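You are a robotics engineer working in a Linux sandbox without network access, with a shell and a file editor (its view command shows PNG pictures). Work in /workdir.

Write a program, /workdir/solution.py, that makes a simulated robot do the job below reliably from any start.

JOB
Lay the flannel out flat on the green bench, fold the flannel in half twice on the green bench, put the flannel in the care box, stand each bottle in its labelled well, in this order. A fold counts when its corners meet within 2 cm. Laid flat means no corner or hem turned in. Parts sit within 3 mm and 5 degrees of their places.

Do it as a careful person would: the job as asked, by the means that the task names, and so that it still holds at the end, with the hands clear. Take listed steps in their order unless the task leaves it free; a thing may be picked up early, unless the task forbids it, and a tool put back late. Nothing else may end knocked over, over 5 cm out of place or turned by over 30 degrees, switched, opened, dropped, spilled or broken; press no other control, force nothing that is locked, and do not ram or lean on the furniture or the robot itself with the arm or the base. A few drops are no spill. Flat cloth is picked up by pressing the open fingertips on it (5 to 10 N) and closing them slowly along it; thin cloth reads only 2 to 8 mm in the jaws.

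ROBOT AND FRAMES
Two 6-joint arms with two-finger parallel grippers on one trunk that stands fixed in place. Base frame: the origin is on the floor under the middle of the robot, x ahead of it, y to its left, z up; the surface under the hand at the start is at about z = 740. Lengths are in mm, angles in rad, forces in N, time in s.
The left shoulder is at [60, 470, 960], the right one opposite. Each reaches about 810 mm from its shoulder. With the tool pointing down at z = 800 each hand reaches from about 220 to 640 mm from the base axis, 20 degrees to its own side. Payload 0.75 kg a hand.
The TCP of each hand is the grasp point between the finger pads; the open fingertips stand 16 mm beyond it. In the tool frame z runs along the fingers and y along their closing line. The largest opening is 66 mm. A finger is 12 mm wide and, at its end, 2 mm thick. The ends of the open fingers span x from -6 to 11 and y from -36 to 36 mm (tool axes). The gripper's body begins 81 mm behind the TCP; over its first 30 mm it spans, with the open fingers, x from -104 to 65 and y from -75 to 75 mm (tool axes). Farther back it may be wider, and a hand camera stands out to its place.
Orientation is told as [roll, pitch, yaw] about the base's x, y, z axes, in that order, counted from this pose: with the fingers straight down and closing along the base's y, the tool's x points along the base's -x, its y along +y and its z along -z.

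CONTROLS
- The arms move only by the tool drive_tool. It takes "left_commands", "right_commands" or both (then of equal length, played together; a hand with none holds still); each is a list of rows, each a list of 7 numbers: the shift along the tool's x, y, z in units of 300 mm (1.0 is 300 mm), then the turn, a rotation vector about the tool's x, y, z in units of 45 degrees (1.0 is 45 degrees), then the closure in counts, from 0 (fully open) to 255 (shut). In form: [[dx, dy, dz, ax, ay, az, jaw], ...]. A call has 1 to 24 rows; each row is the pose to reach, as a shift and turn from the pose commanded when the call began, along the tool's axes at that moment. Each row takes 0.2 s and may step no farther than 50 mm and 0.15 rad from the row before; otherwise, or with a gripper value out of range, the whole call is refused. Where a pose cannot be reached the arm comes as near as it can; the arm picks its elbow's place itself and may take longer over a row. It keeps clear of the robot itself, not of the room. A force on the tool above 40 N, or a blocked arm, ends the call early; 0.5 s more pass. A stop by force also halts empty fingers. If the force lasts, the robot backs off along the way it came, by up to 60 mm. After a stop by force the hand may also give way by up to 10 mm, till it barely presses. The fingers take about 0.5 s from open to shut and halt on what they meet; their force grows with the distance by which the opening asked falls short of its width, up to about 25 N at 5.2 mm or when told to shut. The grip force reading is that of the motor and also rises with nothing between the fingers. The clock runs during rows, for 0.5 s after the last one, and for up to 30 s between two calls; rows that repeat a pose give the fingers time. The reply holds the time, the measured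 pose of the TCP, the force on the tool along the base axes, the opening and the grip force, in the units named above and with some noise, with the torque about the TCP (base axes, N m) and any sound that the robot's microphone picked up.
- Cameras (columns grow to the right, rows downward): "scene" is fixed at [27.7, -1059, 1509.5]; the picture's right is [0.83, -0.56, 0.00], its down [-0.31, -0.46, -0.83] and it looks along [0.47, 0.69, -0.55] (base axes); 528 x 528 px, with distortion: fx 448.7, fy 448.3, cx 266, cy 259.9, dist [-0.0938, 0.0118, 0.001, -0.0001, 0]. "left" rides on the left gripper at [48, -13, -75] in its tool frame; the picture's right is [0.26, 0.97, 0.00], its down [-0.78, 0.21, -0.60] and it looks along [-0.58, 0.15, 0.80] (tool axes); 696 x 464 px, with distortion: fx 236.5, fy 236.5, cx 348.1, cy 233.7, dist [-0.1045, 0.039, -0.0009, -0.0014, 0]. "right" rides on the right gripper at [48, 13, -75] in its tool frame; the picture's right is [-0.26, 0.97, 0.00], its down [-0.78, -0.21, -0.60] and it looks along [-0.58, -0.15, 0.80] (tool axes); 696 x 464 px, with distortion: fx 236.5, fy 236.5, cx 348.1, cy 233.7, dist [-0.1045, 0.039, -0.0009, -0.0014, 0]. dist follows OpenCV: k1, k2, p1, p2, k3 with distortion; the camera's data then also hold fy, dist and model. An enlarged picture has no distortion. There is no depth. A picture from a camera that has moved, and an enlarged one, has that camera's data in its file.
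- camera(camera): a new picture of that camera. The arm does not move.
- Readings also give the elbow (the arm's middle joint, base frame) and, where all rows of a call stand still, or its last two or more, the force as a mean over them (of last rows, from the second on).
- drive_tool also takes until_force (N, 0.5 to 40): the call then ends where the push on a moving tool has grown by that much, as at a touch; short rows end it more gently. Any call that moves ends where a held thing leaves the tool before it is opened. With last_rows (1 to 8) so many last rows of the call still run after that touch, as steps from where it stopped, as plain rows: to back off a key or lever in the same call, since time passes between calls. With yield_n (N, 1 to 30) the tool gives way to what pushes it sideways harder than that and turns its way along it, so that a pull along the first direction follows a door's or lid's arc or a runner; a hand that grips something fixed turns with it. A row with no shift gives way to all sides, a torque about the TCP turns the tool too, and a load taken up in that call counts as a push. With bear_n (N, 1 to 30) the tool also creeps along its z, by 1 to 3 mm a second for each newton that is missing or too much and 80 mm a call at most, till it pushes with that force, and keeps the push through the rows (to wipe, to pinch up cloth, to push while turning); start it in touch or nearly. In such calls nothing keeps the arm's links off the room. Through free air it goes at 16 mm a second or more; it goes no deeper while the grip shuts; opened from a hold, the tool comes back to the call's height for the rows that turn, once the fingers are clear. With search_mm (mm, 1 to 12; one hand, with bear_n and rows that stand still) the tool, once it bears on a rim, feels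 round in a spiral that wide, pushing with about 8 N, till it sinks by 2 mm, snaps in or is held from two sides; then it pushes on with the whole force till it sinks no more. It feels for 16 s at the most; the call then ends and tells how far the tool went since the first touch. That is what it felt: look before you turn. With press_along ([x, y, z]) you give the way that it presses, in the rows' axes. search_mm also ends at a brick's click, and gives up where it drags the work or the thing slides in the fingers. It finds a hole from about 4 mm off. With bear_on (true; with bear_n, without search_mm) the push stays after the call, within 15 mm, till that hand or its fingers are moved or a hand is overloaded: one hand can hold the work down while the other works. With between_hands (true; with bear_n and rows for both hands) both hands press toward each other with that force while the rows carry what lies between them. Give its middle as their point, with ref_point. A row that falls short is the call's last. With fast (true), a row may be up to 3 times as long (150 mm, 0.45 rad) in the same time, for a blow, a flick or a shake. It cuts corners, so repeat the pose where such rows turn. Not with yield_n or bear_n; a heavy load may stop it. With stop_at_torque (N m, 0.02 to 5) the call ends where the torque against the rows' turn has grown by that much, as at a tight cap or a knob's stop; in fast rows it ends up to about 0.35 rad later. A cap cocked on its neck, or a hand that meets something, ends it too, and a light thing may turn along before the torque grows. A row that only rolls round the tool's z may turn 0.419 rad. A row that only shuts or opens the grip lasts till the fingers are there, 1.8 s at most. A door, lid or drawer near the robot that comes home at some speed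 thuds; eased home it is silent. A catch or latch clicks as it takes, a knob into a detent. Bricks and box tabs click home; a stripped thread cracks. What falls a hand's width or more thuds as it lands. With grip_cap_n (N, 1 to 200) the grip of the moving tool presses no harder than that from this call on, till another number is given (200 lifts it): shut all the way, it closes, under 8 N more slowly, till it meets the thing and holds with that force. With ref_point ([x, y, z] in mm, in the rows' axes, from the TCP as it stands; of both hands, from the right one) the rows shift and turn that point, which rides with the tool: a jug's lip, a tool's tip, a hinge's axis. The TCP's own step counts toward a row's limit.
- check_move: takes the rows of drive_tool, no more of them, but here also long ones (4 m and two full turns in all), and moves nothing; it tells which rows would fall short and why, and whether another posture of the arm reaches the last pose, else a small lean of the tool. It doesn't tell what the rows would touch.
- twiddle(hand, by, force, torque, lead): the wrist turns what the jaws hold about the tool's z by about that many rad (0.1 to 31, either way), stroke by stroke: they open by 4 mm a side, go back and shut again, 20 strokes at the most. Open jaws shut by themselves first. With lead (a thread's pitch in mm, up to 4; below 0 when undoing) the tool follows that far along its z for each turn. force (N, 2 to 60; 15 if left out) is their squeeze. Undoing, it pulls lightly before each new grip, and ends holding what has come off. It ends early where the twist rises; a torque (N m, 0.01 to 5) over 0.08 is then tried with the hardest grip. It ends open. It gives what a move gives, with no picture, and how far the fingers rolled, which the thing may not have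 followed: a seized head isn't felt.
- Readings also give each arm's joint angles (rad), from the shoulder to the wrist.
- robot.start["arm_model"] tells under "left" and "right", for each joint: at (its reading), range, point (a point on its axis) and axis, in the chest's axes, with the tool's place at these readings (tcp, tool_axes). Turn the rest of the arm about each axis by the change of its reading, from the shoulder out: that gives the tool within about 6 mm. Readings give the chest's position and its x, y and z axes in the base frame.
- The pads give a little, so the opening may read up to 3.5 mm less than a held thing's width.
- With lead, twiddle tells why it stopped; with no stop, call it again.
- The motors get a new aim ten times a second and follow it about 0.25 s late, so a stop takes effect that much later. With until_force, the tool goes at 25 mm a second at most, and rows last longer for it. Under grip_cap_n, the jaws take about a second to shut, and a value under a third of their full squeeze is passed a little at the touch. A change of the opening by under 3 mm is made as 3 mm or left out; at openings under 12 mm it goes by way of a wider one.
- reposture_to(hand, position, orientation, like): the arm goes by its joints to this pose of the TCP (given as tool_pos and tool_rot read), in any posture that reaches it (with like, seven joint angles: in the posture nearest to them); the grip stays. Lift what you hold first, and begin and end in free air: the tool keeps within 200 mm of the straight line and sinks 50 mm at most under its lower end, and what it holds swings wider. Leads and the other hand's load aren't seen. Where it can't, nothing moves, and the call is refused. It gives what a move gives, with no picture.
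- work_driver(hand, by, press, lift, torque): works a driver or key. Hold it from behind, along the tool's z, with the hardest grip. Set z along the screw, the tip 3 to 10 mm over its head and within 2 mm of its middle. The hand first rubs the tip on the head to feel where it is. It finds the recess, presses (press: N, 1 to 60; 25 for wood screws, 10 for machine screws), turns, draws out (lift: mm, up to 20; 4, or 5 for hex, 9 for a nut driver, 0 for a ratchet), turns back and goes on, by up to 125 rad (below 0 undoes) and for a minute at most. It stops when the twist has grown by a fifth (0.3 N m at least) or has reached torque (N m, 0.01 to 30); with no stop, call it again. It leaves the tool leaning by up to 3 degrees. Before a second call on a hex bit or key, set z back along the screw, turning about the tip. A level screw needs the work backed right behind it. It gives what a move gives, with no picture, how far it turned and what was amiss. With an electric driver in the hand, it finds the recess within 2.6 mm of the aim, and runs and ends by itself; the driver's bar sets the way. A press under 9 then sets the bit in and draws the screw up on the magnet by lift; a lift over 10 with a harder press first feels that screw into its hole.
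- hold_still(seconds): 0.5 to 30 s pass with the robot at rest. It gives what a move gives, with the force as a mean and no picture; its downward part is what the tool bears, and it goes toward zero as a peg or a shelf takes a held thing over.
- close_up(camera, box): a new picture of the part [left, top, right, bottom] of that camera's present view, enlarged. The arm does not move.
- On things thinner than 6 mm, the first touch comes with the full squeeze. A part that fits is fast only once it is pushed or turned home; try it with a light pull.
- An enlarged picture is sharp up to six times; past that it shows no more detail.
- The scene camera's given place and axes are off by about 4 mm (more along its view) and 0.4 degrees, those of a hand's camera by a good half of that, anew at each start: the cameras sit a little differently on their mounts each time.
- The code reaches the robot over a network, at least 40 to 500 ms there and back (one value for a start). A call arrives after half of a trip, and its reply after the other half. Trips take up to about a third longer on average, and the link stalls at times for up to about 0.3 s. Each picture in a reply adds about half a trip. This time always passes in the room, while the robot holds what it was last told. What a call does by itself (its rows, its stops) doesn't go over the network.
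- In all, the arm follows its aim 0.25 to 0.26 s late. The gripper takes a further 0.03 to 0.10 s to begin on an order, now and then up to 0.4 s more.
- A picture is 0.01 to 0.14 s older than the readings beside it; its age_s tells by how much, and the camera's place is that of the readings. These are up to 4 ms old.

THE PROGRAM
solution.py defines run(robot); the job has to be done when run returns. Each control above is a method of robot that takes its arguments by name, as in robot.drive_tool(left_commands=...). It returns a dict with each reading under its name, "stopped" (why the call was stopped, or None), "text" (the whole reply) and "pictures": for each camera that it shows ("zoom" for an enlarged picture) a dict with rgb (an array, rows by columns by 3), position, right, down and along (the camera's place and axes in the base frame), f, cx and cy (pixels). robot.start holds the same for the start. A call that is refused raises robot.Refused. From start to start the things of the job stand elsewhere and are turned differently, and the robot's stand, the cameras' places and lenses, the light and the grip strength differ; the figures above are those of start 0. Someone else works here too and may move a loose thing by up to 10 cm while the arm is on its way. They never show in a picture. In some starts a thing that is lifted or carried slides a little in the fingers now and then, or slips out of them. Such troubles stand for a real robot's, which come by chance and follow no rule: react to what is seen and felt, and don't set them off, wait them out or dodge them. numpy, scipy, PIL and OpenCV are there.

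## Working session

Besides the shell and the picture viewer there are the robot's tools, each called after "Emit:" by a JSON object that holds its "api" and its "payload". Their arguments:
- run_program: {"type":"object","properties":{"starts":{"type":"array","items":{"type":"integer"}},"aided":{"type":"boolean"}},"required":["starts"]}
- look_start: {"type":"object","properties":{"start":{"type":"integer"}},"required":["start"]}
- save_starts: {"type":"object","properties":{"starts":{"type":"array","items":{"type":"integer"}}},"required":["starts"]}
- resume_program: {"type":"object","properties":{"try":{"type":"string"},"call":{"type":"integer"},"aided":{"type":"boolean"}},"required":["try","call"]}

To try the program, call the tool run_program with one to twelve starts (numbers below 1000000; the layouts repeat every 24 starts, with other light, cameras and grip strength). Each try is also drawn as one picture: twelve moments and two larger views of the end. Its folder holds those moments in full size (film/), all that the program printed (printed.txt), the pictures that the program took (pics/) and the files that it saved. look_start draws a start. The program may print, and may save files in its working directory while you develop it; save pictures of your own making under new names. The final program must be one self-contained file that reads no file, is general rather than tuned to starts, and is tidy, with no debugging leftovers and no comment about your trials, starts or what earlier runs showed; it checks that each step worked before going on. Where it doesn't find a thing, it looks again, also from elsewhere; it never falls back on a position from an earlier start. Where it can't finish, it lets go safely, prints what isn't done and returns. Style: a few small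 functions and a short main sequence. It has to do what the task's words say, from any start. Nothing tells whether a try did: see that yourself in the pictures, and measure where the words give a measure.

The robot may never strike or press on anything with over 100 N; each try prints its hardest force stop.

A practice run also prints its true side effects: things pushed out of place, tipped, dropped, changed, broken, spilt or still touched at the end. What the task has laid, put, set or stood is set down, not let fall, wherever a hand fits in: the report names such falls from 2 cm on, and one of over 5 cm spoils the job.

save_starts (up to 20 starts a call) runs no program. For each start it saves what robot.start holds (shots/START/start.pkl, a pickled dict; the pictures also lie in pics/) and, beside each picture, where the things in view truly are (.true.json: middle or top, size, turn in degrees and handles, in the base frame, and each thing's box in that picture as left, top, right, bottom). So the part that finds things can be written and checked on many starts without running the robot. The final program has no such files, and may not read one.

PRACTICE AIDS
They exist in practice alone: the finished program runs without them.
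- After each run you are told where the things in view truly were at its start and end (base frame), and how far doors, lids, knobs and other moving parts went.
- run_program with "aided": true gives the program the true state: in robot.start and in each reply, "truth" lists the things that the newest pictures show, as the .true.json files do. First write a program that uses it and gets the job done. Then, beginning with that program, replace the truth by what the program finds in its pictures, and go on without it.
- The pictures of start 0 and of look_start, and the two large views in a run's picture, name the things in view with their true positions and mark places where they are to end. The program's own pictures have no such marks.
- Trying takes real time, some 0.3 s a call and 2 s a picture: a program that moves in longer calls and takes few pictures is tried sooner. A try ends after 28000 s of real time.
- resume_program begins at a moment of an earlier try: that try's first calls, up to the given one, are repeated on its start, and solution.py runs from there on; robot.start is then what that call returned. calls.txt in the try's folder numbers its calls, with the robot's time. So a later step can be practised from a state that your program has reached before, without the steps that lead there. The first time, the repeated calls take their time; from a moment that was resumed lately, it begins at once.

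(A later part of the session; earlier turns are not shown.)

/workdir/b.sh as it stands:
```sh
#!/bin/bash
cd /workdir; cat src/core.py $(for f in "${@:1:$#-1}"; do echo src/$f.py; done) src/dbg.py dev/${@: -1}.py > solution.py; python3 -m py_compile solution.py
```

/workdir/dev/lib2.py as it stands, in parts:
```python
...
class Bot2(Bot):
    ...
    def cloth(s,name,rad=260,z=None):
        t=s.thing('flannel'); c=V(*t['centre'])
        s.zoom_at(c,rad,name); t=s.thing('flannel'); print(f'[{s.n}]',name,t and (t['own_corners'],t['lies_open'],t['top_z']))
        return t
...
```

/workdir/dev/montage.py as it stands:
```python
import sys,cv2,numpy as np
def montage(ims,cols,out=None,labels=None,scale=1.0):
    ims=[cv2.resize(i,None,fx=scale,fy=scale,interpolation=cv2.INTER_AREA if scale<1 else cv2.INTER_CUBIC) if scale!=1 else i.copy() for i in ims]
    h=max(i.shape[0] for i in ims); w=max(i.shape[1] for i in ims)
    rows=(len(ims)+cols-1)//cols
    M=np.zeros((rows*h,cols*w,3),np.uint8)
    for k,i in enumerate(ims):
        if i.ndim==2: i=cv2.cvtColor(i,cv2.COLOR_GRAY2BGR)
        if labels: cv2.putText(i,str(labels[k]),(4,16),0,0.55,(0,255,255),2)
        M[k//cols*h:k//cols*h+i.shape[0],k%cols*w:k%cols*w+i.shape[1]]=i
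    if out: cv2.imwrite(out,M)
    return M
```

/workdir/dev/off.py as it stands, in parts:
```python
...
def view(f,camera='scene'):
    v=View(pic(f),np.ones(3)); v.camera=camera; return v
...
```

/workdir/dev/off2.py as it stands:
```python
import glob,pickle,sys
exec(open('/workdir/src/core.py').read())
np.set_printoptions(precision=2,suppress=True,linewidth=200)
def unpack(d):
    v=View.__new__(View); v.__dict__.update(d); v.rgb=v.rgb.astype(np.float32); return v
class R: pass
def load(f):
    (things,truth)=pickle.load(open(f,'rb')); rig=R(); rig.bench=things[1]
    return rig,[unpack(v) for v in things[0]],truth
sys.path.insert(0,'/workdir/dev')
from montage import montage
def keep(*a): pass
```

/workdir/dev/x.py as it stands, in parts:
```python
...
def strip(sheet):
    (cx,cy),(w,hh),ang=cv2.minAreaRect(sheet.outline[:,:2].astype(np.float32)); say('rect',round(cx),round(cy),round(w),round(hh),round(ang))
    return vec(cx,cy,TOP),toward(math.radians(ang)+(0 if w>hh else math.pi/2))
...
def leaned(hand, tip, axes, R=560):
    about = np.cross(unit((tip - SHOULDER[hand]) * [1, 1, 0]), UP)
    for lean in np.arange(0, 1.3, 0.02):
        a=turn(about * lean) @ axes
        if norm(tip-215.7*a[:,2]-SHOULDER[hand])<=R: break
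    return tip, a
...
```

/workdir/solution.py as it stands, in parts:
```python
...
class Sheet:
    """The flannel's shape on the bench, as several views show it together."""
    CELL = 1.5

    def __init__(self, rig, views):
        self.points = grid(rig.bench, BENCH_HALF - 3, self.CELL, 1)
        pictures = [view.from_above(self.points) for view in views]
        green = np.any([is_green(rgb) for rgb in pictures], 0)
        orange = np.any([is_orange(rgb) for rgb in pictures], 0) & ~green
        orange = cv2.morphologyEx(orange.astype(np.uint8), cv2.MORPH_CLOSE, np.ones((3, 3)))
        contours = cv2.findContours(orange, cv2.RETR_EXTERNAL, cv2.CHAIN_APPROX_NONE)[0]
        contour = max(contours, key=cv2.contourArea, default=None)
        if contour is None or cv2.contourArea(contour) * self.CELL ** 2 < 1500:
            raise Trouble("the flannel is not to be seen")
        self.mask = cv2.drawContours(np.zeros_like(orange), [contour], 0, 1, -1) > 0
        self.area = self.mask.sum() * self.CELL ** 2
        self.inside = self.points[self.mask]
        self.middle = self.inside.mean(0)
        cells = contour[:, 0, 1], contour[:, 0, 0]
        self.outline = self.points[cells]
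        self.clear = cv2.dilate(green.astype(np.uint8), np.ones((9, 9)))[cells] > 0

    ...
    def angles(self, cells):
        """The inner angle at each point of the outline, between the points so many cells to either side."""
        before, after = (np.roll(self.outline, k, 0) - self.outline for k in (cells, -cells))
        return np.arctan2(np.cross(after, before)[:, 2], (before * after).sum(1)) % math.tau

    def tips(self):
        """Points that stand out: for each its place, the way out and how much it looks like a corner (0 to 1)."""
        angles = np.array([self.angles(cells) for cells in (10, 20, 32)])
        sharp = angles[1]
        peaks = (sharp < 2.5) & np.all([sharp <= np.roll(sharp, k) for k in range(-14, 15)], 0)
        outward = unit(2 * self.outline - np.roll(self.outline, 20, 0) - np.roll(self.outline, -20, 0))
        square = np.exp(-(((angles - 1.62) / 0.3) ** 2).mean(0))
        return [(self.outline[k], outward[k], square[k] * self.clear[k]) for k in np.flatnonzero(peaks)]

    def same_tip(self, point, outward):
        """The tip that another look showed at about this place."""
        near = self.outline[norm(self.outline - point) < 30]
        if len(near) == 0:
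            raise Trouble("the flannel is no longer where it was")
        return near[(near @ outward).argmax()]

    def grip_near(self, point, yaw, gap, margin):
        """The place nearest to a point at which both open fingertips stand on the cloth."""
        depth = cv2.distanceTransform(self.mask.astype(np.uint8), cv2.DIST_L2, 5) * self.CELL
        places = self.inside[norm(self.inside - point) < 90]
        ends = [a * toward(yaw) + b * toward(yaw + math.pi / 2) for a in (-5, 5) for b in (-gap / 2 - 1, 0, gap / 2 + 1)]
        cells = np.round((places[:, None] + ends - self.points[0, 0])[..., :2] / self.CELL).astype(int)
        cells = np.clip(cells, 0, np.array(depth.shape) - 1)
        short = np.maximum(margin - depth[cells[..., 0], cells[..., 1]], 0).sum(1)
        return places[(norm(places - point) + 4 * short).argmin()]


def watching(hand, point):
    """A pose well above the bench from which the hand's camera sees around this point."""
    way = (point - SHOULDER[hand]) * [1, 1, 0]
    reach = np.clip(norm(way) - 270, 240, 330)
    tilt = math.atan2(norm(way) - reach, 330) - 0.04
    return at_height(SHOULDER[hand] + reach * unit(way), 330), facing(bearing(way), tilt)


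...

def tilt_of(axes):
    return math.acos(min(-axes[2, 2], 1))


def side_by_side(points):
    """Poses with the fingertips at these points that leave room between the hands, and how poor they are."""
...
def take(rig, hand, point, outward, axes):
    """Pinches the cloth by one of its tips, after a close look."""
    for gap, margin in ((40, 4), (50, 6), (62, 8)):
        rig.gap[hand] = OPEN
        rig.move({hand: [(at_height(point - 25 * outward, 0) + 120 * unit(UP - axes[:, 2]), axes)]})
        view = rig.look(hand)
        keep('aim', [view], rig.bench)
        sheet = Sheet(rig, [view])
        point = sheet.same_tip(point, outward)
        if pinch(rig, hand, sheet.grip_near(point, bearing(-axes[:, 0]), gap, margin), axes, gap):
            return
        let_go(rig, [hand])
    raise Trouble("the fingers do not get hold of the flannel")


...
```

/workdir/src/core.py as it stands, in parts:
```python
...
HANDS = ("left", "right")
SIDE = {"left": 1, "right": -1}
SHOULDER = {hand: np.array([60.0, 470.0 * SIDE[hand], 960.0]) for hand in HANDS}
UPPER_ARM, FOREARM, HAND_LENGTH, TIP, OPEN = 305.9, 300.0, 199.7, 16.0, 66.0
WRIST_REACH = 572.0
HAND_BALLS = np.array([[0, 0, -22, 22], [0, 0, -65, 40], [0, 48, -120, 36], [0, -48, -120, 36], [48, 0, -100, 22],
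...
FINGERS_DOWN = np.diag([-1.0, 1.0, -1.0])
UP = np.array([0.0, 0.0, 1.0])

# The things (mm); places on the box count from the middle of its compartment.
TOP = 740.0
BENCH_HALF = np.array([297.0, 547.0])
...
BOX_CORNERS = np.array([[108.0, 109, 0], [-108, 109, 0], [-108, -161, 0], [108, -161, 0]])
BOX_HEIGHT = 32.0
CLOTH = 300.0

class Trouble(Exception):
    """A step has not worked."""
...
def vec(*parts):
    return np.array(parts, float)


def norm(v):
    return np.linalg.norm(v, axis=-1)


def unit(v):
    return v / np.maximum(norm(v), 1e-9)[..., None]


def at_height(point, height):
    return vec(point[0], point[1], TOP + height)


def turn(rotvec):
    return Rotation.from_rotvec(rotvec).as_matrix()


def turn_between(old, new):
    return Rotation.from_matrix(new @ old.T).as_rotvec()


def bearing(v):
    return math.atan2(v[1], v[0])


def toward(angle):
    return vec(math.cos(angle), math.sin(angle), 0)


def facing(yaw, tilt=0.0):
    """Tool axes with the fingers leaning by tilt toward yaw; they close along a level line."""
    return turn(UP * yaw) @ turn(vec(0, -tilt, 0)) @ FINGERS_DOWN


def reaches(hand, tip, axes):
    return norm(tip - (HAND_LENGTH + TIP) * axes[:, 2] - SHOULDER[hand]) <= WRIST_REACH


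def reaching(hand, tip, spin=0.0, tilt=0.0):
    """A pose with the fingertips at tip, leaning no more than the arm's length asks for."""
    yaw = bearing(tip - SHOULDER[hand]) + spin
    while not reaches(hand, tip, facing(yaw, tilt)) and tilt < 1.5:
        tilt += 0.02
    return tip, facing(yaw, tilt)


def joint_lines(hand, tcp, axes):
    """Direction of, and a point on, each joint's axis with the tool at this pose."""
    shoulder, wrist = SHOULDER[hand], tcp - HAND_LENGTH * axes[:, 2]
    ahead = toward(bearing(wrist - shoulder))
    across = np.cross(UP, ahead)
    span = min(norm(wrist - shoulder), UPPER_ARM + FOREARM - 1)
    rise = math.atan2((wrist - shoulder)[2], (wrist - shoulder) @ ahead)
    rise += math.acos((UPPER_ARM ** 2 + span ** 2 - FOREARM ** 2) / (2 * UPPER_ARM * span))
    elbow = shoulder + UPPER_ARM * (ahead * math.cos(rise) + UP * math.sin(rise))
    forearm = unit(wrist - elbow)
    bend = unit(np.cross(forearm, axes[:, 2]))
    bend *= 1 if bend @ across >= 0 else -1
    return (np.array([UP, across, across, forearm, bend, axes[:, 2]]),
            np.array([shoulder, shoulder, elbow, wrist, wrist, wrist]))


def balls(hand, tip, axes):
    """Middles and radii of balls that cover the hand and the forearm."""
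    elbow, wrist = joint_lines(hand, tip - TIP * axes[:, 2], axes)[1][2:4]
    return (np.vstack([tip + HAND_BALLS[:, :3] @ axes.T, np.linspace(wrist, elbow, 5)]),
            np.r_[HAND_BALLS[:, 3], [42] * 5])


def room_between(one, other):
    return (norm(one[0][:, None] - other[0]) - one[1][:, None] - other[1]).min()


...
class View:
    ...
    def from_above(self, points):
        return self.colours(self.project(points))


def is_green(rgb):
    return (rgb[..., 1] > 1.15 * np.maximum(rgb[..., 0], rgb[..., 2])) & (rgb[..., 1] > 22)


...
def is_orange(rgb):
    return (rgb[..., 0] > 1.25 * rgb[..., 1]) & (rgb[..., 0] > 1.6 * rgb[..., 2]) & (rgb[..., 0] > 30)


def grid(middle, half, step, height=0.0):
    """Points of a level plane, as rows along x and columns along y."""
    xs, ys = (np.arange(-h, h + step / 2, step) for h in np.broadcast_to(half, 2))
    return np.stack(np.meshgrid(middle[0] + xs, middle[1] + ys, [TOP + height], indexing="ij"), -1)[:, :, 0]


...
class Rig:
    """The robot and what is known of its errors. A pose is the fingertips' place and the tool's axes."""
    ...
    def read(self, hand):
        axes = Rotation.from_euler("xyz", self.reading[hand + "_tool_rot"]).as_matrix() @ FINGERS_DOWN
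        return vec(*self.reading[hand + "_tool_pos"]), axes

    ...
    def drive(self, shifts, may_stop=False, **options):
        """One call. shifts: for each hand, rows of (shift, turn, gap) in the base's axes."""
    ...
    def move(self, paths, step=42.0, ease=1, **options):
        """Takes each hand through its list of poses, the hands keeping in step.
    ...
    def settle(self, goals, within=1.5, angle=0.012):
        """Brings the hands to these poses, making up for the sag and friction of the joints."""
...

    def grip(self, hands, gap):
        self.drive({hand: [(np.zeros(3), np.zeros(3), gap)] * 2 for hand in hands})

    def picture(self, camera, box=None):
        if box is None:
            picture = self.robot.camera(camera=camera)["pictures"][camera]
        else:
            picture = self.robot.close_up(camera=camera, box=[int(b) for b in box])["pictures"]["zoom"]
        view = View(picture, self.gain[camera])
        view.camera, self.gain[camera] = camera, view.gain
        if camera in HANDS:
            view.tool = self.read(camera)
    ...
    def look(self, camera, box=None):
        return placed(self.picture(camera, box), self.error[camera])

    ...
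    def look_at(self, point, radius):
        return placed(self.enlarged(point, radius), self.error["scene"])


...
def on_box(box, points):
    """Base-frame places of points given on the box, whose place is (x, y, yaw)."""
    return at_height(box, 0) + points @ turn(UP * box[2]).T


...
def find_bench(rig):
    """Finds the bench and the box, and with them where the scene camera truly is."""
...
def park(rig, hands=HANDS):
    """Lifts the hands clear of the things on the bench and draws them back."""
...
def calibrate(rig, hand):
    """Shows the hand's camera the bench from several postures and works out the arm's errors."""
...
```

View /workdir/dev/m0.png

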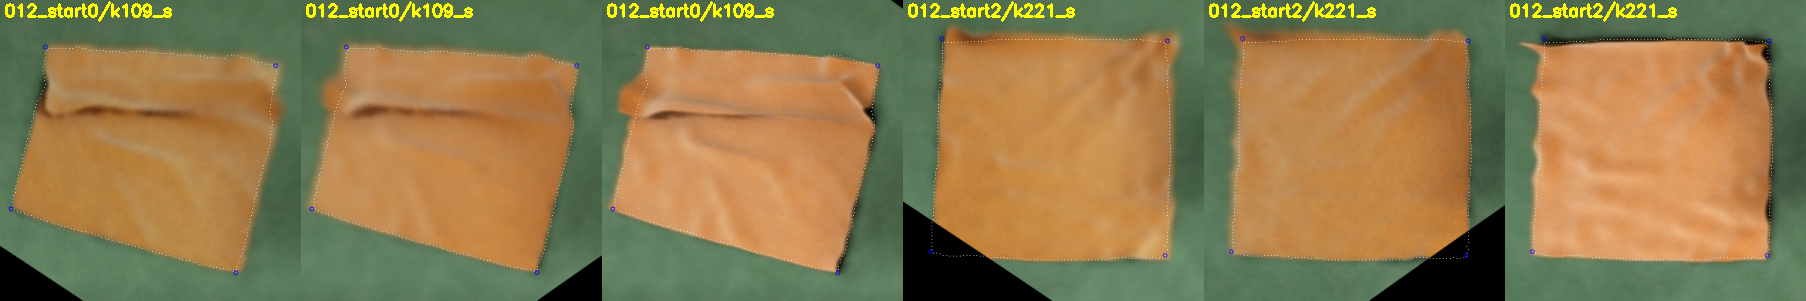

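```bash
cd /workdir; cp src/cloth.py dev/cloth_v1.py; cp src/dbg.py dev/dbg_v1.py
python3 - <<'EOF'
s=open('src/core.py').read()
s=s.replace('UP = np.array([0.0, 0.0, 1.0])\n','AHEAD, LEFT, UP = np.eye(3)\nSTILL = np.zeros(3)\n')
s=s.replace('''def joint_lines(''','''def leaned(hand, tip, axes):
    """The pose, with its fingers swung away from the shoulder as far as the arm's length asks for."""
    about = np.cross(level(tip - SHOULDER[hand]), UP)
    for lean in np.arange(0, 1.4, 0.02):
        if reaches(hand, tip, turn(about * lean) @ axes):
            break
    return tip, turn(about * lean) @ axes


def joint_lines(''',1)
s=s.replace('''def at_height(''','''def level(v):
    return unit(v * [1, 1, 0])


def at_height(''',1)
s=s.replace('''def reaches(''','''def tilt_of(axes):
    return math.acos(min(-axes[2, 2], 1))


def reaches(''',1)
s=s.replace('WRIST_REACH = 572.0','WRIST_REACH = 566.0')
s=s.replace('''    def grip(self, hands, gap):
        self.drive({hand: [(np.zeros(3), np.zeros(3), gap)] * 2 for hand in hands})
''','''    def grip(self, hands, gap):
        self.drive({hand: [(STILL, STILL, gap)] * 2 for hand in hands})

    def opening(self, hand):
        return self.reading[hand + "_finger_gap"]

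    def bear(self, shifts, force):
        """Plays these rows with the hands pressing down."""
        down = unit(sum(-UP @ self.read(hand)[1] for hand in shifts))
        return self.drive(shifts, may_stop=True, bear_n=force, press_along=down.tolist())
''')
open('src/core.py','w').write(s)
EOF
cat > src/cloth.py <<'EOF'


# ---------------------------------------------------------------- seeing the flannel

class Sheet:
    """The flannel's shape on the bench, as several views show it together."""
    CELL = 1.5

    def __init__(self, rig, views):
        self.points = grid(rig.bench, BENCH_HALF - 3, self.CELL, 1)
        pictures = [view.from_above(self.points) for view in views]
        green = np.any([is_green(rgb) for rgb in pictures], 0)
        shown = np.any([is_orange(rgb) for rgb in pictures], 0)
        orange = cv2.morphologyEx((shown & ~green).astype(np.uint8), cv2.MORPH_CLOSE, np.ones((3, 3)))
        contours = cv2.findContours(orange, cv2.RETR_EXTERNAL, cv2.CHAIN_APPROX_NONE)[0]
        contour = max(contours, key=cv2.contourArea, default=None)
        if contour is None or cv2.contourArea(contour) * self.CELL ** 2 < 3000:
            raise Trouble("the flannel is not to be seen")
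        self.mask = cv2.drawContours(np.zeros_like(orange), [contour], 0, 1, -1) > 0
        self.area = self.mask.sum() * self.CELL ** 2
        self.inside = self.points[self.mask]
        self.raised = self.points[shown & ~self.mask]  # what stands above the bench shows beside its own place
        self.middle = self.inside.mean(0)
        cells = contour[:, 0, 1], contour[:, 0, 0]
        self.outline = self.points[cells]
        self.clear = cv2.dilate(green.astype(np.uint8), np.ones((9, 9)))[cells] > 0

    def angles(self, cells):
        """The inner angle at each point of the outline, between the points so many cells to either side."""
        before, after = (np.roll(self.outline, k, 0) - self.outline for k in (cells, -cells))
        return np.arctan2(np.cross(after, before)[:, 2], (before * after).sum(1)) % math.tau

    def bulk(self, point):
        """How much the cloth near a point stands up from the bench (0 to 1)."""
        return (norm(self.raised - point) < 40).sum() * self.CELL ** 2 / (math.pi * 40 ** 2)

    def tips(self):
        """Points that stand out: for each its place, the way out and how much it looks like a corner (0 to 1)."""
        angles = np.array([self.angles(cells) for cells in (10, 20, 32)])
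        sharp = angles[1]
        peaks = (sharp < 2.5) & np.all([sharp <= np.roll(sharp, k) for k in range(-14, 15)], 0)
        outward = unit(2 * self.outline - np.roll(self.outline, 20, 0) - np.roll(self.outline, -20, 0))
        square = np.exp(-(((angles - 1.64) / 0.33) ** 2).mean(0)) * self.clear
        return [(self.outline[k], outward[k], square[k] * (0.5 + 0.5 * math.exp(-self.bulk(self.outline[k]) / 0.08)))
                for k in np.flatnonzero(peaks)]

    def same_tip(self, point, outward):
        """The tip that another look showed at about this place."""
        near = self.outline[norm(self.outline - point) < 30]
        if len(near) == 0:
            raise Trouble("the flannel is no longer where it was")
        return near[(near @ outward).argmax()]

    def grip_near(self, point, yaw, gap, margin):
        """The place nearest to a point at which both open fingertips stand on the cloth."""
        depth = cv2.distanceTransform(self.mask.astype(np.uint8), cv2.DIST_L2, 5) * self.CELL
        places = self.inside[norm(self.inside - point) < 90]
        ends = [a * toward(yaw) + b * toward(yaw + math.pi / 2) for a in (-5, 5) for b in (-gap / 2, 0, gap / 2)]
        cells = np.round((places[:, None] + ends - self.points[0, 0])[..., :2] / self.CELL).astype(int)
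        cells = np.clip(cells, 0, np.array(depth.shape) - 1)
        short = np.maximum(margin - depth[cells[..., 0], cells[..., 1]], 0).sum(1)
        return places[(norm(places - point) + 4 * short).argmin()]

    def corners(self):
        """Where the four straight sides of the outline meet: near right, far right, far left, near left."""
        corners = np.c_[cv2.boxPoints(cv2.minAreaRect(self.outline[:, :2].astype(np.float32))), [TOP] * 4]
        corners = np.array(sorted(corners, key=lambda corner: bearing(corner - self.middle)))
        for window in (25, 12, 8):
            lines = []
            for a, b in zip(corners, np.roll(corners, -1, 0)):
                along = (self.outline - a) @ unit(b - a) / norm(b - a)
                off = (self.outline - a) @ np.cross(UP, unit(b - a))
                side = self.outline[(along > 0.08) & (along < 0.92) & (np.abs(off) < window)]
                side = side if len(side) >= 10 else np.array([a, b])
                lines.append(cv2.fitLine(side[:, :2].astype(np.float32), cv2.DIST_HUBER, 0, 0.01, 0.01).ravel())
            corners = np.array([at_height(p[2:] + p[:2] * np.linalg.lstsq(np.c_[p[:2], -q[:2]], q[2:] - p[2:])[0][0], 0)
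                                for p, q in zip(lines[-1:] + lines, lines)])
        return corners

    def missing(self, corners):
        """How far each of these corners lies from the cloth."""
        return norm(self.outline[:, None] - corners).min(0)


def sides(corners):
    return norm(np.roll(corners, -1, 0) - corners)


def lane(rig):
    """The y along which the flannel is worked: between the arms and clear of the box."""
    return max(35.0, on_box(rig.box, BOX_CORNERS)[:, 1].max() + 195)


def watching(hand, point):
    """A pose well above the bench from which the hand's camera sees around this point."""
    way = (point - SHOULDER[hand]) * [1, 1, 0]
    reach = np.clip(norm(way) - 290, 240, 330)
    tilt = math.atan2(norm(way) - reach, 330) - 0.1
    return at_height(SHOULDER[hand] + reach * unit(way), 330), facing(bearing(way), tilt)


def views_of(rig, point, hands=HANDS):
    """Pictures of a place by the scene camera and by these empty hands."""
    rise(rig, hands)
    rig.gap.update({hand: OPEN for hand in hands})
    rig.move({hand: [watching(hand, point)] for hand in hands})
    return [rig.look(hand) for hand in hands] + [rig.look_at(point, 330)]


def survey(rig, point):
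    """The flannel, looked for at this place first and then all over the bench."""
    for place in (point, at_height(rig.bench + [-150, 300], 0), at_height(rig.bench - [150, 200], 0)):
        views = views_of(rig, place)
        try:
            sheet = Sheet(rig, views)
        except Trouble:
            continue
        return sheet if norm(sheet.middle - place) < 130 else Sheet(rig, views_of(rig, sheet.middle))
    raise Trouble("the flannel is not to be seen")


# ---------------------------------------------------------------- handling the flannel

def rise(rig, hands, height=130):
    low = {hand: rig.pose(hand) for hand in hands if rig.tip(hand)[2] < TOP + height - 20}
    if low:
        rig.move({hand: [leaned(hand, tip + (TOP + height - tip[2]) * unit(UP - 0.5 * axes[:, 2]), axes)]
                  for hand, (tip, axes) in low.items()})


def holds(rig, hand):
    return rig.gap[hand] == 0 and 0.6 < rig.opening(hand) < 15


def pinch(rig, poses, gap, follow=STILL):
    """Presses the open fingertips on the cloth and closes them along it, the hands following one finger."""
    rig.gap.update({hand: gap for hand in poses})
    low = {hand: (at_height(point, 13 + 11 * math.sin(tilt_of(axes))) - 2 * level(point - SHOULDER[hand]), axes)
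           for hand, (point, axes) in poses.items()}  # pressing spreads an arm a little
    rig.move({hand: [(tip + 45 * UP, axes), (tip + 8 * UP, axes)] for hand, (tip, axes) in low.items()})
    rig.settle(low)
    gaps = [gap] * 10 + [*np.linspace(gap, 0, 12)] + [0.0] * 2
    if rig.bear({hand: [(follow * (gap - g) / 2, STILL, g) for g in gaps] for hand in poses}, 6):
        rig.drive({hand: [(STILL, STILL, 0.0)] * 3 for hand in poses}, may_stop=True)
    return all(holds(rig, hand) for hand in poses)


def release(rig, hands, gap=30.0):
    rig.drive({hand: [(STILL, STILL, g) for g in np.linspace(4, gap, 5)] for hand in hands}, may_stop=True)


def let_go(rig, hands):
    release(rig, hands)
    rise(rig, hands)


def take(rig, hand, point, outward, axes):
    """Pinches the cloth by one of its tips, after a close look."""
    for gap, margin in ((38, 4), (52, 7)):
        rig.gap[hand] = OPEN
        rig.move({hand: [(at_height(point - 25 * outward, 0) + 120 * unit(UP - axes[:, 2]), axes)]})
        sheet = Sheet(rig, [rig.look(hand)])
        point = sheet.same_tip(point, outward)
        place = sheet.grip_near(point, bearing(-axes[:, 0]), gap, margin)
        if pinch(rig, {hand: (place, axes)}, gap, 0.8 * axes[:, 1] * (unit(place - point) @ axes[:, 1])):
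            return
        let_go(rig, [hand])
    raise Trouble("the fingers do not get hold of the flannel")


def pinch_poses(hand, point, yaw):
    """Ways to stand both fingertips on the bench at a point, each with how poor it is; yaw is the one wished for."""
    options = []
    for twist in (0, 0.4, -0.4, 0.8, -0.8, 1.2, -1.2, 1.57, -1.57):
        tilts = [tilt for tilt in np.arange(0, 0.85, 0.05) if reaches(hand, at_height(point, -15), facing(yaw + twist, tilt))]
        if abs(yaw + twist - bearing(point - SHOULDER[hand])) < 2.0:
            for tilt in {*tilts[:1], *[tilt for tilt in tilts if tilt > 0.44][:1]}:
                pose = point, facing(yaw + twist, tilt)
                options.append((14 * abs(twist) + 15 * tilt + 100 * max(tilt - 0.6, 0), balls(hand, *pose), pose[1]))
    return options


def choose_pair(sheet):
    """Two tips, most likely neighbouring corners, each with the tool's axes for taking it."""
    best, tips = (-2.0, None), sheet.tips()
    for left in tips:
        for right in tips:
            apart, yaw = norm(left[0] - right[0]), bearing(np.cross(left[0] - right[0], UP))
            if apart > 170 and abs(yaw) < 1.9:
                for a in pinch_poses("left", left[0] - 25 * left[1], yaw):
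                    for b in pinch_poses("right", right[0] - 25 * right[1], yaw):
                        room = room_between(a[1], b[1])
                        cost = a[0] + b[0] + 2 * max(45 - room, 0) + 10 * abs(yaw)
                        score = 1.5 * (left[2] + right[2]) - abs(apart - CLOTH) / 90 - cost / 70
                        if room > 20 and score > best[0]:
                            best = score, {"left": (*left[:2], a[2]), "right": (*right[:2], b[2])}
    return best[1]


def trail(rig, hand):
    """Lets the flannel hang from one hand and draws it out on the bench toward the other arm."""
    end, way = vec(420, lane(rig) - SIDE[hand] * 125, 0), SIDE[hand] * LEFT * (1 if hand == "left" else 0.6)
    tip = rig.tip(hand)
    track = [at_height((tip + end + 200 * way) / 2, max(tip[2] - TOP, 200)), at_height(end + 420 * way, 430)]
    rig.move({hand: [reaching(hand, point) for point in track]}, 32, ease=5)
    track = [at_height(end + along * way, height) for along, height in ((370, 360), (190, 180), (0, 12))]
    rig.move({hand: [reaching(hand, point) for point in track]}, 32, ease=5)
    let_go(rig, [hand])


def fetch(rig, sheet):
    """Takes the likeliest corner with one hand and trails the flannel out."""
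    options = [(score + norm(point - sheet.middle) / 100 - cost / 30 + (hand == "left"), hand, point, outward, axes)
               for point, outward, score in sheet.tips() for hand in HANDS
               for cost, _, axes in pinch_poses(hand, point - 25 * outward, bearing(point - SHOULDER[hand]))]
    if not options:
        raise Trouble("the flannel is out of reach")
    _, hand, *grip = max(options, key=lambda option: option[0])
    take(rig, hand, *grip)
    trail(rig, hand)


def span(rig):
    return norm(rig.tip("left") - rig.tip("right"))


def holding(middle, half, twists, lean=0.3):
    """Poses with the hands to either side of middle, each twisted as it took the cloth, and room between them."""
    yaw = bearing(np.cross(half, UP))
    while True:
        poses = {hand: leaned(hand, middle + SIDE[hand] * half,
                              turn(-SIDE[hand] * lean * toward(yaw)) @ facing(yaw + twists[hand])) for hand in HANDS}
        lean += 0.1
        if room_between(*(balls(hand, *poses[hand]) for hand in HANDS)) > 30 or lean > 0.9:
            return poses


def carry(rig, stations, step=30.0):
    rig.move({hand: [poses[hand] for poses in stations] for hand in HANDS}, step, ease=5)


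def stretch(rig, poses):
    """Moves the hands apart till the cloth between them holds them back."""
    for step in range(18):
        before = span(rig)
        rig.move({hand: [(rig.tip(hand) + SIDE[hand] * 7 * LEFT, poses[hand][1])] for hand in HANDS})
        if step > 1 and span(rig) - before < 10.5:
            break


def lay(rig, sheet):
    """Lifts the flannel between the hands, pulls it taut and draws it out on the bench, the same side up."""
    left, right = rig.tip("left"), rig.tip("right")
    middle, half = (left + right) / 2, (left - right) * [0.5, 0.5, 0]
    ahead = level(np.cross(half, UP))
    twists = {hand: turn_between(facing(bearing(ahead)), facing(bearing(-rig.pose(hand)[1][:, 0])))[2] for hand in HANDS}
    start, end = (NEAR - 10, NEAR + CLOTH) if (middle - sheet.middle) @ ahead > 0 else (NEAR + CLOTH + 20, NEAR)
    high, width = vec(470, lane(rig), TOP + 335), norm(half) - 13
    carry(rig, [holding(at_height(middle, 60), half, twists, 0.1),
                holding(at_height((middle + high) / 2, 240), width * level(level(half) + LEFT), twists),
                holding(high, width * LEFT, twists)])
    stretch(rig, holding(high, width * LEFT, twists))
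    half = (span(rig) / 2 - 2) * LEFT

    def station(share, height, lean=0.3):
        return holding(vec(start + share * (end - start), high[1], TOP + height), half, twists, lean)

    carry(rig, [station(0, 325)], 25)
    carry(rig, [station(0.2, 255), station(0.66, 105, 0.2), station(1, 14, 0)], 28)
    let_go(rig, HANDS)


def put_down(rig):
    """After a mishap: brings whatever the hands still hold down to the bench and lets go."""
    for _ in range(3):
        holders = [hand for hand in HANDS if holds(rig, hand)]
        try:
            if len(holders) == 1 and rig.tip(holders[0])[2] > TOP + 100:
                rig.grip({*HANDS} - {*holders}, OPEN)
                park(rig, {*HANDS} - {*holders})
                trail(rig, holders[0])
            elif holders:
                rig.move({hand: [leaned(hand, at_height(rig.tip(hand), 25), rig.pose(hand)[1])] for hand in holders}, 30)
            return let_go(rig, HANDS)
        except Trouble:
            continue


def is_flat(sheet):
    corners = sheet.corners()
    return sheet.area > 89500 and sides(corners).min() > 285 and sheet.missing(corners).max() < 8


def flatten(rig):
    """Shakes the flannel out till it lies flat, and returns its shape."""
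    place = vec(450, lane(rig) + 120, TOP)
    for _ in range(ROUNDS):
        sheet = survey(rig, place)
        if is_flat(sheet):
            return sheet
        place = vec(460, lane(rig), TOP)
        pair = choose_pair(sheet)
        try:
            if pair is None:
                fetch(rig, sheet)
                continue
            for hand in HANDS:
                take(rig, hand, *pair[hand])
            lay(rig, sheet)
        except Trouble:
            put_down(rig)
    raise Trouble("the flannel does not lie flat")
EOF
sed -i 's/^CLOTH = 300.0/CLOTH = 300.0\nNEAR = 325.0  # the nearest x at which the hands have room to work\nROUNDS = 6/' src/core.py
cat > src/dbg.py <<'EOF'


# ================= development aids
import pickle, time, traceback, re
np.set_printoptions(precision=1, suppress=True, linewidth=220, legacy='1.25')
X,Y,Z0=AHEAD,LEFT,STILL
class Spy:
    def __init__(s, robot):
        s.r=robot; s.start=robot.start; s.Refused=robot.Refused; s.n=0; s.truth={}; s.t0=time.time(); s.clock=0; s.note(robot.start)
    def note(s, r):
        s.last=r
        for t in r.get('truth') or []:
            s.truth.setdefault(t['name'],{}).update(t)
        if 'clock' in r: s.clock=r['clock']
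    def __getattr__(s, name):
        f=getattr(s.r,name)
        def call(**k):
            r=f(**k); s.n+=1; s.note(r)
            if r.get('stopped'): say('STOP', r['stopped'][:130])
            if name=='drive_tool':
                t=' | '.join(l for l in r['text'].split('\n') if not re.match(r'^(clock|left_|right_|chest)',l) and l.strip())
                if not r.get('stopped') and re.search('short|near|reach|limit|thud|sound|slid|slip|felt|sank',t): say('TEXT',t[:260])
            return r
        return call
SPY=RIG=None
def say(*a):
    with open('log.txt','a') as f: print(f'[{SPY.n} t={SPY.clock:.0f} r={time.time()-SPY.t0:.0f}]',*a,file=f)
def dump(view,name):
    im=view.rgb if hasattr(view,'rgb') else view
    cv2.imwrite(f'v{SPY.n:03d}_{name}.jpg',np.clip(im,0,255).astype(np.uint8)[...,::-1],[1,92])
def keep(name,*things):
    def small(t):
        if isinstance(t,View):
            t=copy.copy(t); t.rgb=np.clip(t.rgb,0,255).astype(np.uint8); return dict(t.__dict__)
        if isinstance(t,(list,tuple)): return [small(u) for u in t]
        return t
    pickle.dump([small(things),copy.deepcopy(SPY.truth)],open(f'k{SPY.n:03d}_{name}.pkl','wb'))
def aided(): return 'flannel' in SPY.truth
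def own(): return np.array(SPY.truth['flannel']['own_corners']) if aided() else np.zeros((4,3))
def told():
    t=SPY.truth.get('flannel'); return f"{np.array(t['own_corners']).astype(int).tolist()} open {t['lies_open']} top {t['top_z']}" if t else ''
def meet():
    c=own(); return np.sort(norm(c[:,None]-c)[np.triu_indices(4,1)]).round().astype(int).tolist()
def snap(rig,name,point=None,radius=260):
    if point is None: point=vec(*SPY.truth['flannel']['centre']) if aided() else vec(430,80,760)
    v=rig.look_at(point,radius); dump(v,name); say(name,told(),meet()); return v
def gaps(rig): return [rig.opening(h) for h in HANDS]
def state(rig,h,tag):
    r=rig.reading; say(tag,h,'tip',rig.tip(h),'tilt %.0f'%np.degrees(tilt_of(rig.pose(h)[1])),'gap',r[h+'_finger_gap'],'F',r[h+'_ft_force'])
def cal_text(rig): return 'CAL='+repr(dict(error={k:np.round(v,5).tolist() for k,v in rig.error.items()},bench=np.round(rig.bench,2).tolist(),box=np.round(rig.box,4).tolist()))
def cal_load(rig,c):
    rig.error={k:np.array(v) for k,v in c['error'].items()}; rig.bench=np.array(c['bench']); rig.box=np.array(c['box'])
def begin(robot):
    global SPY,RIG
    SPY=Spy(robot); RIG=Rig(SPY); return RIG
def setup(robot):
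    rig=begin(robot); park(rig); find_bench(rig)
    for h in HANDS: calibrate(rig,h)
    say(cal_text(rig)); return rig
def wrap(name,after=None,before=None):
    f=globals().get(name)
    if f is None: return
    def g(*a,**k):
        if before: before(*a,**k)
        r=f(*a,**k)
        if after: after(r,*a,**k)
        return r
    globals()[name]=g
_ti=Trouble.__init__
def _t(s,*a): _ti(s,*a); say('TROUBLE',*a)
Trouble.__init__=_t
_si=Sheet.__init__
def _s(s,rig,views): s.views=views; _si(s,rig,views)
Sheet.__init__=_s
def plan_view(sheet,half=230):
    "rectified views side by side with the outline"
    g=grid(sheet.middle,half,1,1); out=[]
    best=max(sheet.views,key=lambda v:is_orange(v.from_above(g)).mean()-2*(v.from_above(g).max(-1)<45).mean()+.03*(v.camera=='scene'))
    im=np.clip(best.from_above(g),0,255).astype(np.uint8)[::-1,::-1].copy()
    px=lambda p:(int(half-(p[1]-sheet.middle[1])),int(half-(p[0]-sheet.middle[0])))
    for p in sheet.outline[::3]: cv2.circle(im,px(p),0,(255,255,255))
    for p in own(): cv2.circle(im,px(p),4,(0,0,255),1)
    return im,px
def _survey(s,rig,*a):
    keep('survey',s.views,rig.bench); c=s.corners()
    say('survey area %.0f'%s.area,'sides',sides(c).round(),'miss',s.missing(c).round(),'bulk',[round(s.bulk(p),2) for p in c],told())
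    im,px=plan_view(s)
    for p,o,sc in s.tips(): cv2.putText(im,'%.1f'%sc,px(p+o*14+Y*12),0,.45,(255,255,0),1)
    dump(im,'survey')
wrap('survey',_survey)
wrap('choose_pair',lambda r,s: say('pair',r and [(t[0][:2].round().tolist(),'true' if norm((own()-t[0])[:,:2]).min()<14 else 'no',round(tilt_of(t[2]),2)) for t in r.values()]))
wrap('pinch',lambda r,rig,poses,gap,*a: say('pinch',r,gap,[(h[0],p[0][:2].round().tolist(),rig.opening(h),'d',int(norm((own()-p[0])[:,:2]).min())) for h,p in poses.items()]))
wrap('stretch',lambda r,rig,p: say('stretched to',int(span(rig)),gaps(rig),rig.reading['left_ft_force'],rig.reading['right_ft_force']),lambda rig,p: say('stretch from',int(span(rig))))
wrap('put_down',None,lambda rig: say('put_down',gaps(rig)))
wrap('trail',None,lambda rig,h: say('trail',h))
EOF
cat > dev/f1.py <<'EOF'
def run(robot):
    rig=setup(robot)
    try: flatten(rig); say('FLAT')
    except Trouble: survey(rig,vec(460,lane(rig),TOP))
    park(rig); snap(rig,'end')
EOF
./b.sh cloth f1
cat > dev/t8.py <<'EOF'
exec(open('/workdir/dev/off2.py').read()); exec(open('/workdir/src/cloth.py').read()); import time
for f in sorted(glob.glob('runs/012*/k*survey.pkl')):
    try:
        rig,views,truth=load(f); s=Sheet(rig,views)
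    except Exception as e: continue
    own=np.array(truth['flannel']['own_corners']); t=time.time(); r=choose_pair(s)
    print(f[5:22],truth['flannel']['lies_open'],is_flat(s),'%.1fs'%(time.time()-t),r and [(t[0][:2].round().tolist(),int(norm((own-t[0])[:,:2]).argmin()) if norm((own-t[0])[:,:2]).min()<14 else 'no',round(tilt_of(t[2]),2),round(bearing(-t[2][:,0]),1)) for t in r.values()])
EOF
python3 dev/t8.py
```

```text
012_start0/k059_s 0.17 False 0.1s [([421.0, 222.0], 'no', 0.0, 1.1), ([482.0, 26.0], 'no', 0.55, 0.7)]
012_start0/k078_s 0.37 False 0.3s [([353.0, 107.0], 'no', 0.0, 0.2), ([421.0, -159.0], 'no', 0.0, 0.2)]
012_start0/k109_s 0.87 False 0.3s [([655.0, 159.0], 0, 0.55, -0.1), ([629.0, -147.0], 3, 0.6, -0.1)]
012_start0/k148_s 0.81 False 0.3s [([325.0, 152.0], 1, 0.0, 0.0), ([329.0, -139.0], 0, 0.0, 0.0)]
012_start0/k181_s 0.8 False 0.4s [([349.0, 173.0], 2, 0.0, 0.1), ([367.0, -121.0], 'no', 0.0, 0.1)]
012_start0/k231_s 0.75 False 0.2s [([365.0, 173.0], 2, 0.0, 0.6), ([584.0, -118.0], 'no', 0.35, 0.6)]
012_start12/k059_ 0.24 False 0.1s None
012_start12/k076_ 0.4 False 0.2s [([541.0, 168.0], 3, 0.05, -0.4), ([425.0, -146.0], 'no', 0.0, -0.4)]
012_start12/k103_ 0.25 False 0.1s [([484.0, 132.0], 3, 0.0, 0.5), ([589.0, -65.0], 1, 0.7, 0.5)]
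012_start12/k170_ 0.37 False 0.6s [([449.0, 40.0], 0, 0.3, 0.1), ([557.0, -146.0], 'no', 0.25, 0.5)]
012_start12/k207_ 0.76 False 0.5s [([313.0, 103.0], 3, 0.0, 0.2), ([374.0, -188.0], 2, 0.0, 0.2)]
012_start12/k231_ 0.25 False 0.2s [([203.0, -63.0], 'no', 0.45, -0.1), ([259.0, -251.0], 'no', 0.0, -0.5)]
012_start14/k059_ 0.23 False 0.2s None
012_start14/k079_ 0.23 False 0.6s [([350.0, 106.0], 2, 0.45, -0.6), ([461.0, -56.0], 'no', 0.45, 0.6)]
012_start14/k115_ 0.48 False 0.4s [([585.0, 172.0], 'no', 0.2, -0.4), ([458.0, -100.0], 0, 0.05, -0.4)]
012_start2/k059_s 0.24 False 0.2s [([359.0, 233.0], 3, 0.0, 0.7), ([421.0, 26.0], 'no', 0.4, 0.7)]
012_start2/k074_s 0.45 False 0.5s [([410.0, 149.0], 1, 0.0, 0.0), ([419.0, -133.0], 'no', 0.0, 0.0)]
012_start2/k121_s 0.46 False 0.5s [([437.0, 182.0], 1, 0.0, -0.0), ([437.0, -123.0], 'no', 0.0, -0.0)]
012_start2/k147_s 0.45 False 0.6s [([482.0, 180.0], 1, 0.0, -0.1), ([460.0, -99.0], 'no', 0.0, -0.1)]
012_start2/k186_s 0.36 False 0.4s [([467.0, 146.0], 1, 0.0, 0.5), ([610.0, -91.0], 'no', 0.5, 0.5)]
012_start2/k221_s 0.96 True 0.4s [([329.0, 176.0], 0, 0.0, -0.0), ([323.0, -133.0], 3, 0.0, -0.0)]
012_start4/k059_s 0.24 False 0.1s None
012_start4/k078_s 0.19 False 0.5s [([500.0, 3.0], 3, 0.6, -1.7), ([342.0, -121.0], 'no', 0.45, -0.9)]
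012_start4/k116_s 0.34 False 0.0s None
012_start4/k157_s 0.72 False 0.3s [([456.0, 237.0], 2, 0.0, -0.3), ([353.0, -55.0], 1, 0.0, -0.3)]
012_start4/k188_s 0.77 False 0.5s [([405.0, 183.0], 'no', 0.0, -0.2), ([351.0, -108.0], 'no', 0.0, -0.2)]
012_start4/k219_s 0.67 False 0.7s [([405.0, 185.0], 2, 0.0, 0.1), ([434.0, -126.0], 'no', 0.0, 0.1)]
012_start9/k059_s 0.25 False 0.2s None
012_start9/k076_s 0.43 False 0.3s [([374.0, 236.0], 1, 0.0, 0.2), ([446.0, -82.0], 'no', 0.0, 0.2)]
012_start9/k106_s 0.56 False 0.3s [([503.0, 236.0], 1, 0.0, -0.2), ([455.0, -46.0], 0, 0.4, -0.2)]
012_start9/k143_s 0.84 False 0.3s [([383.0, 241.0], 2, 0.0, -0.1), ([352.0, -31.0], 3, 0.0, -0.1)]
012_start9/k170_s 0.85 False 0.5s [([320.0, -46.0], 0, 0.15, 0.3), ([599.0, -79.0], 'no', 0.55, 1.1)]
012_start9/k208_s 0.71 False 0.2s [([433.0, 223.0], 1, 0.0, -0.2), ([377.0, -46.0], 'no', 0.0, -0.2)]
```

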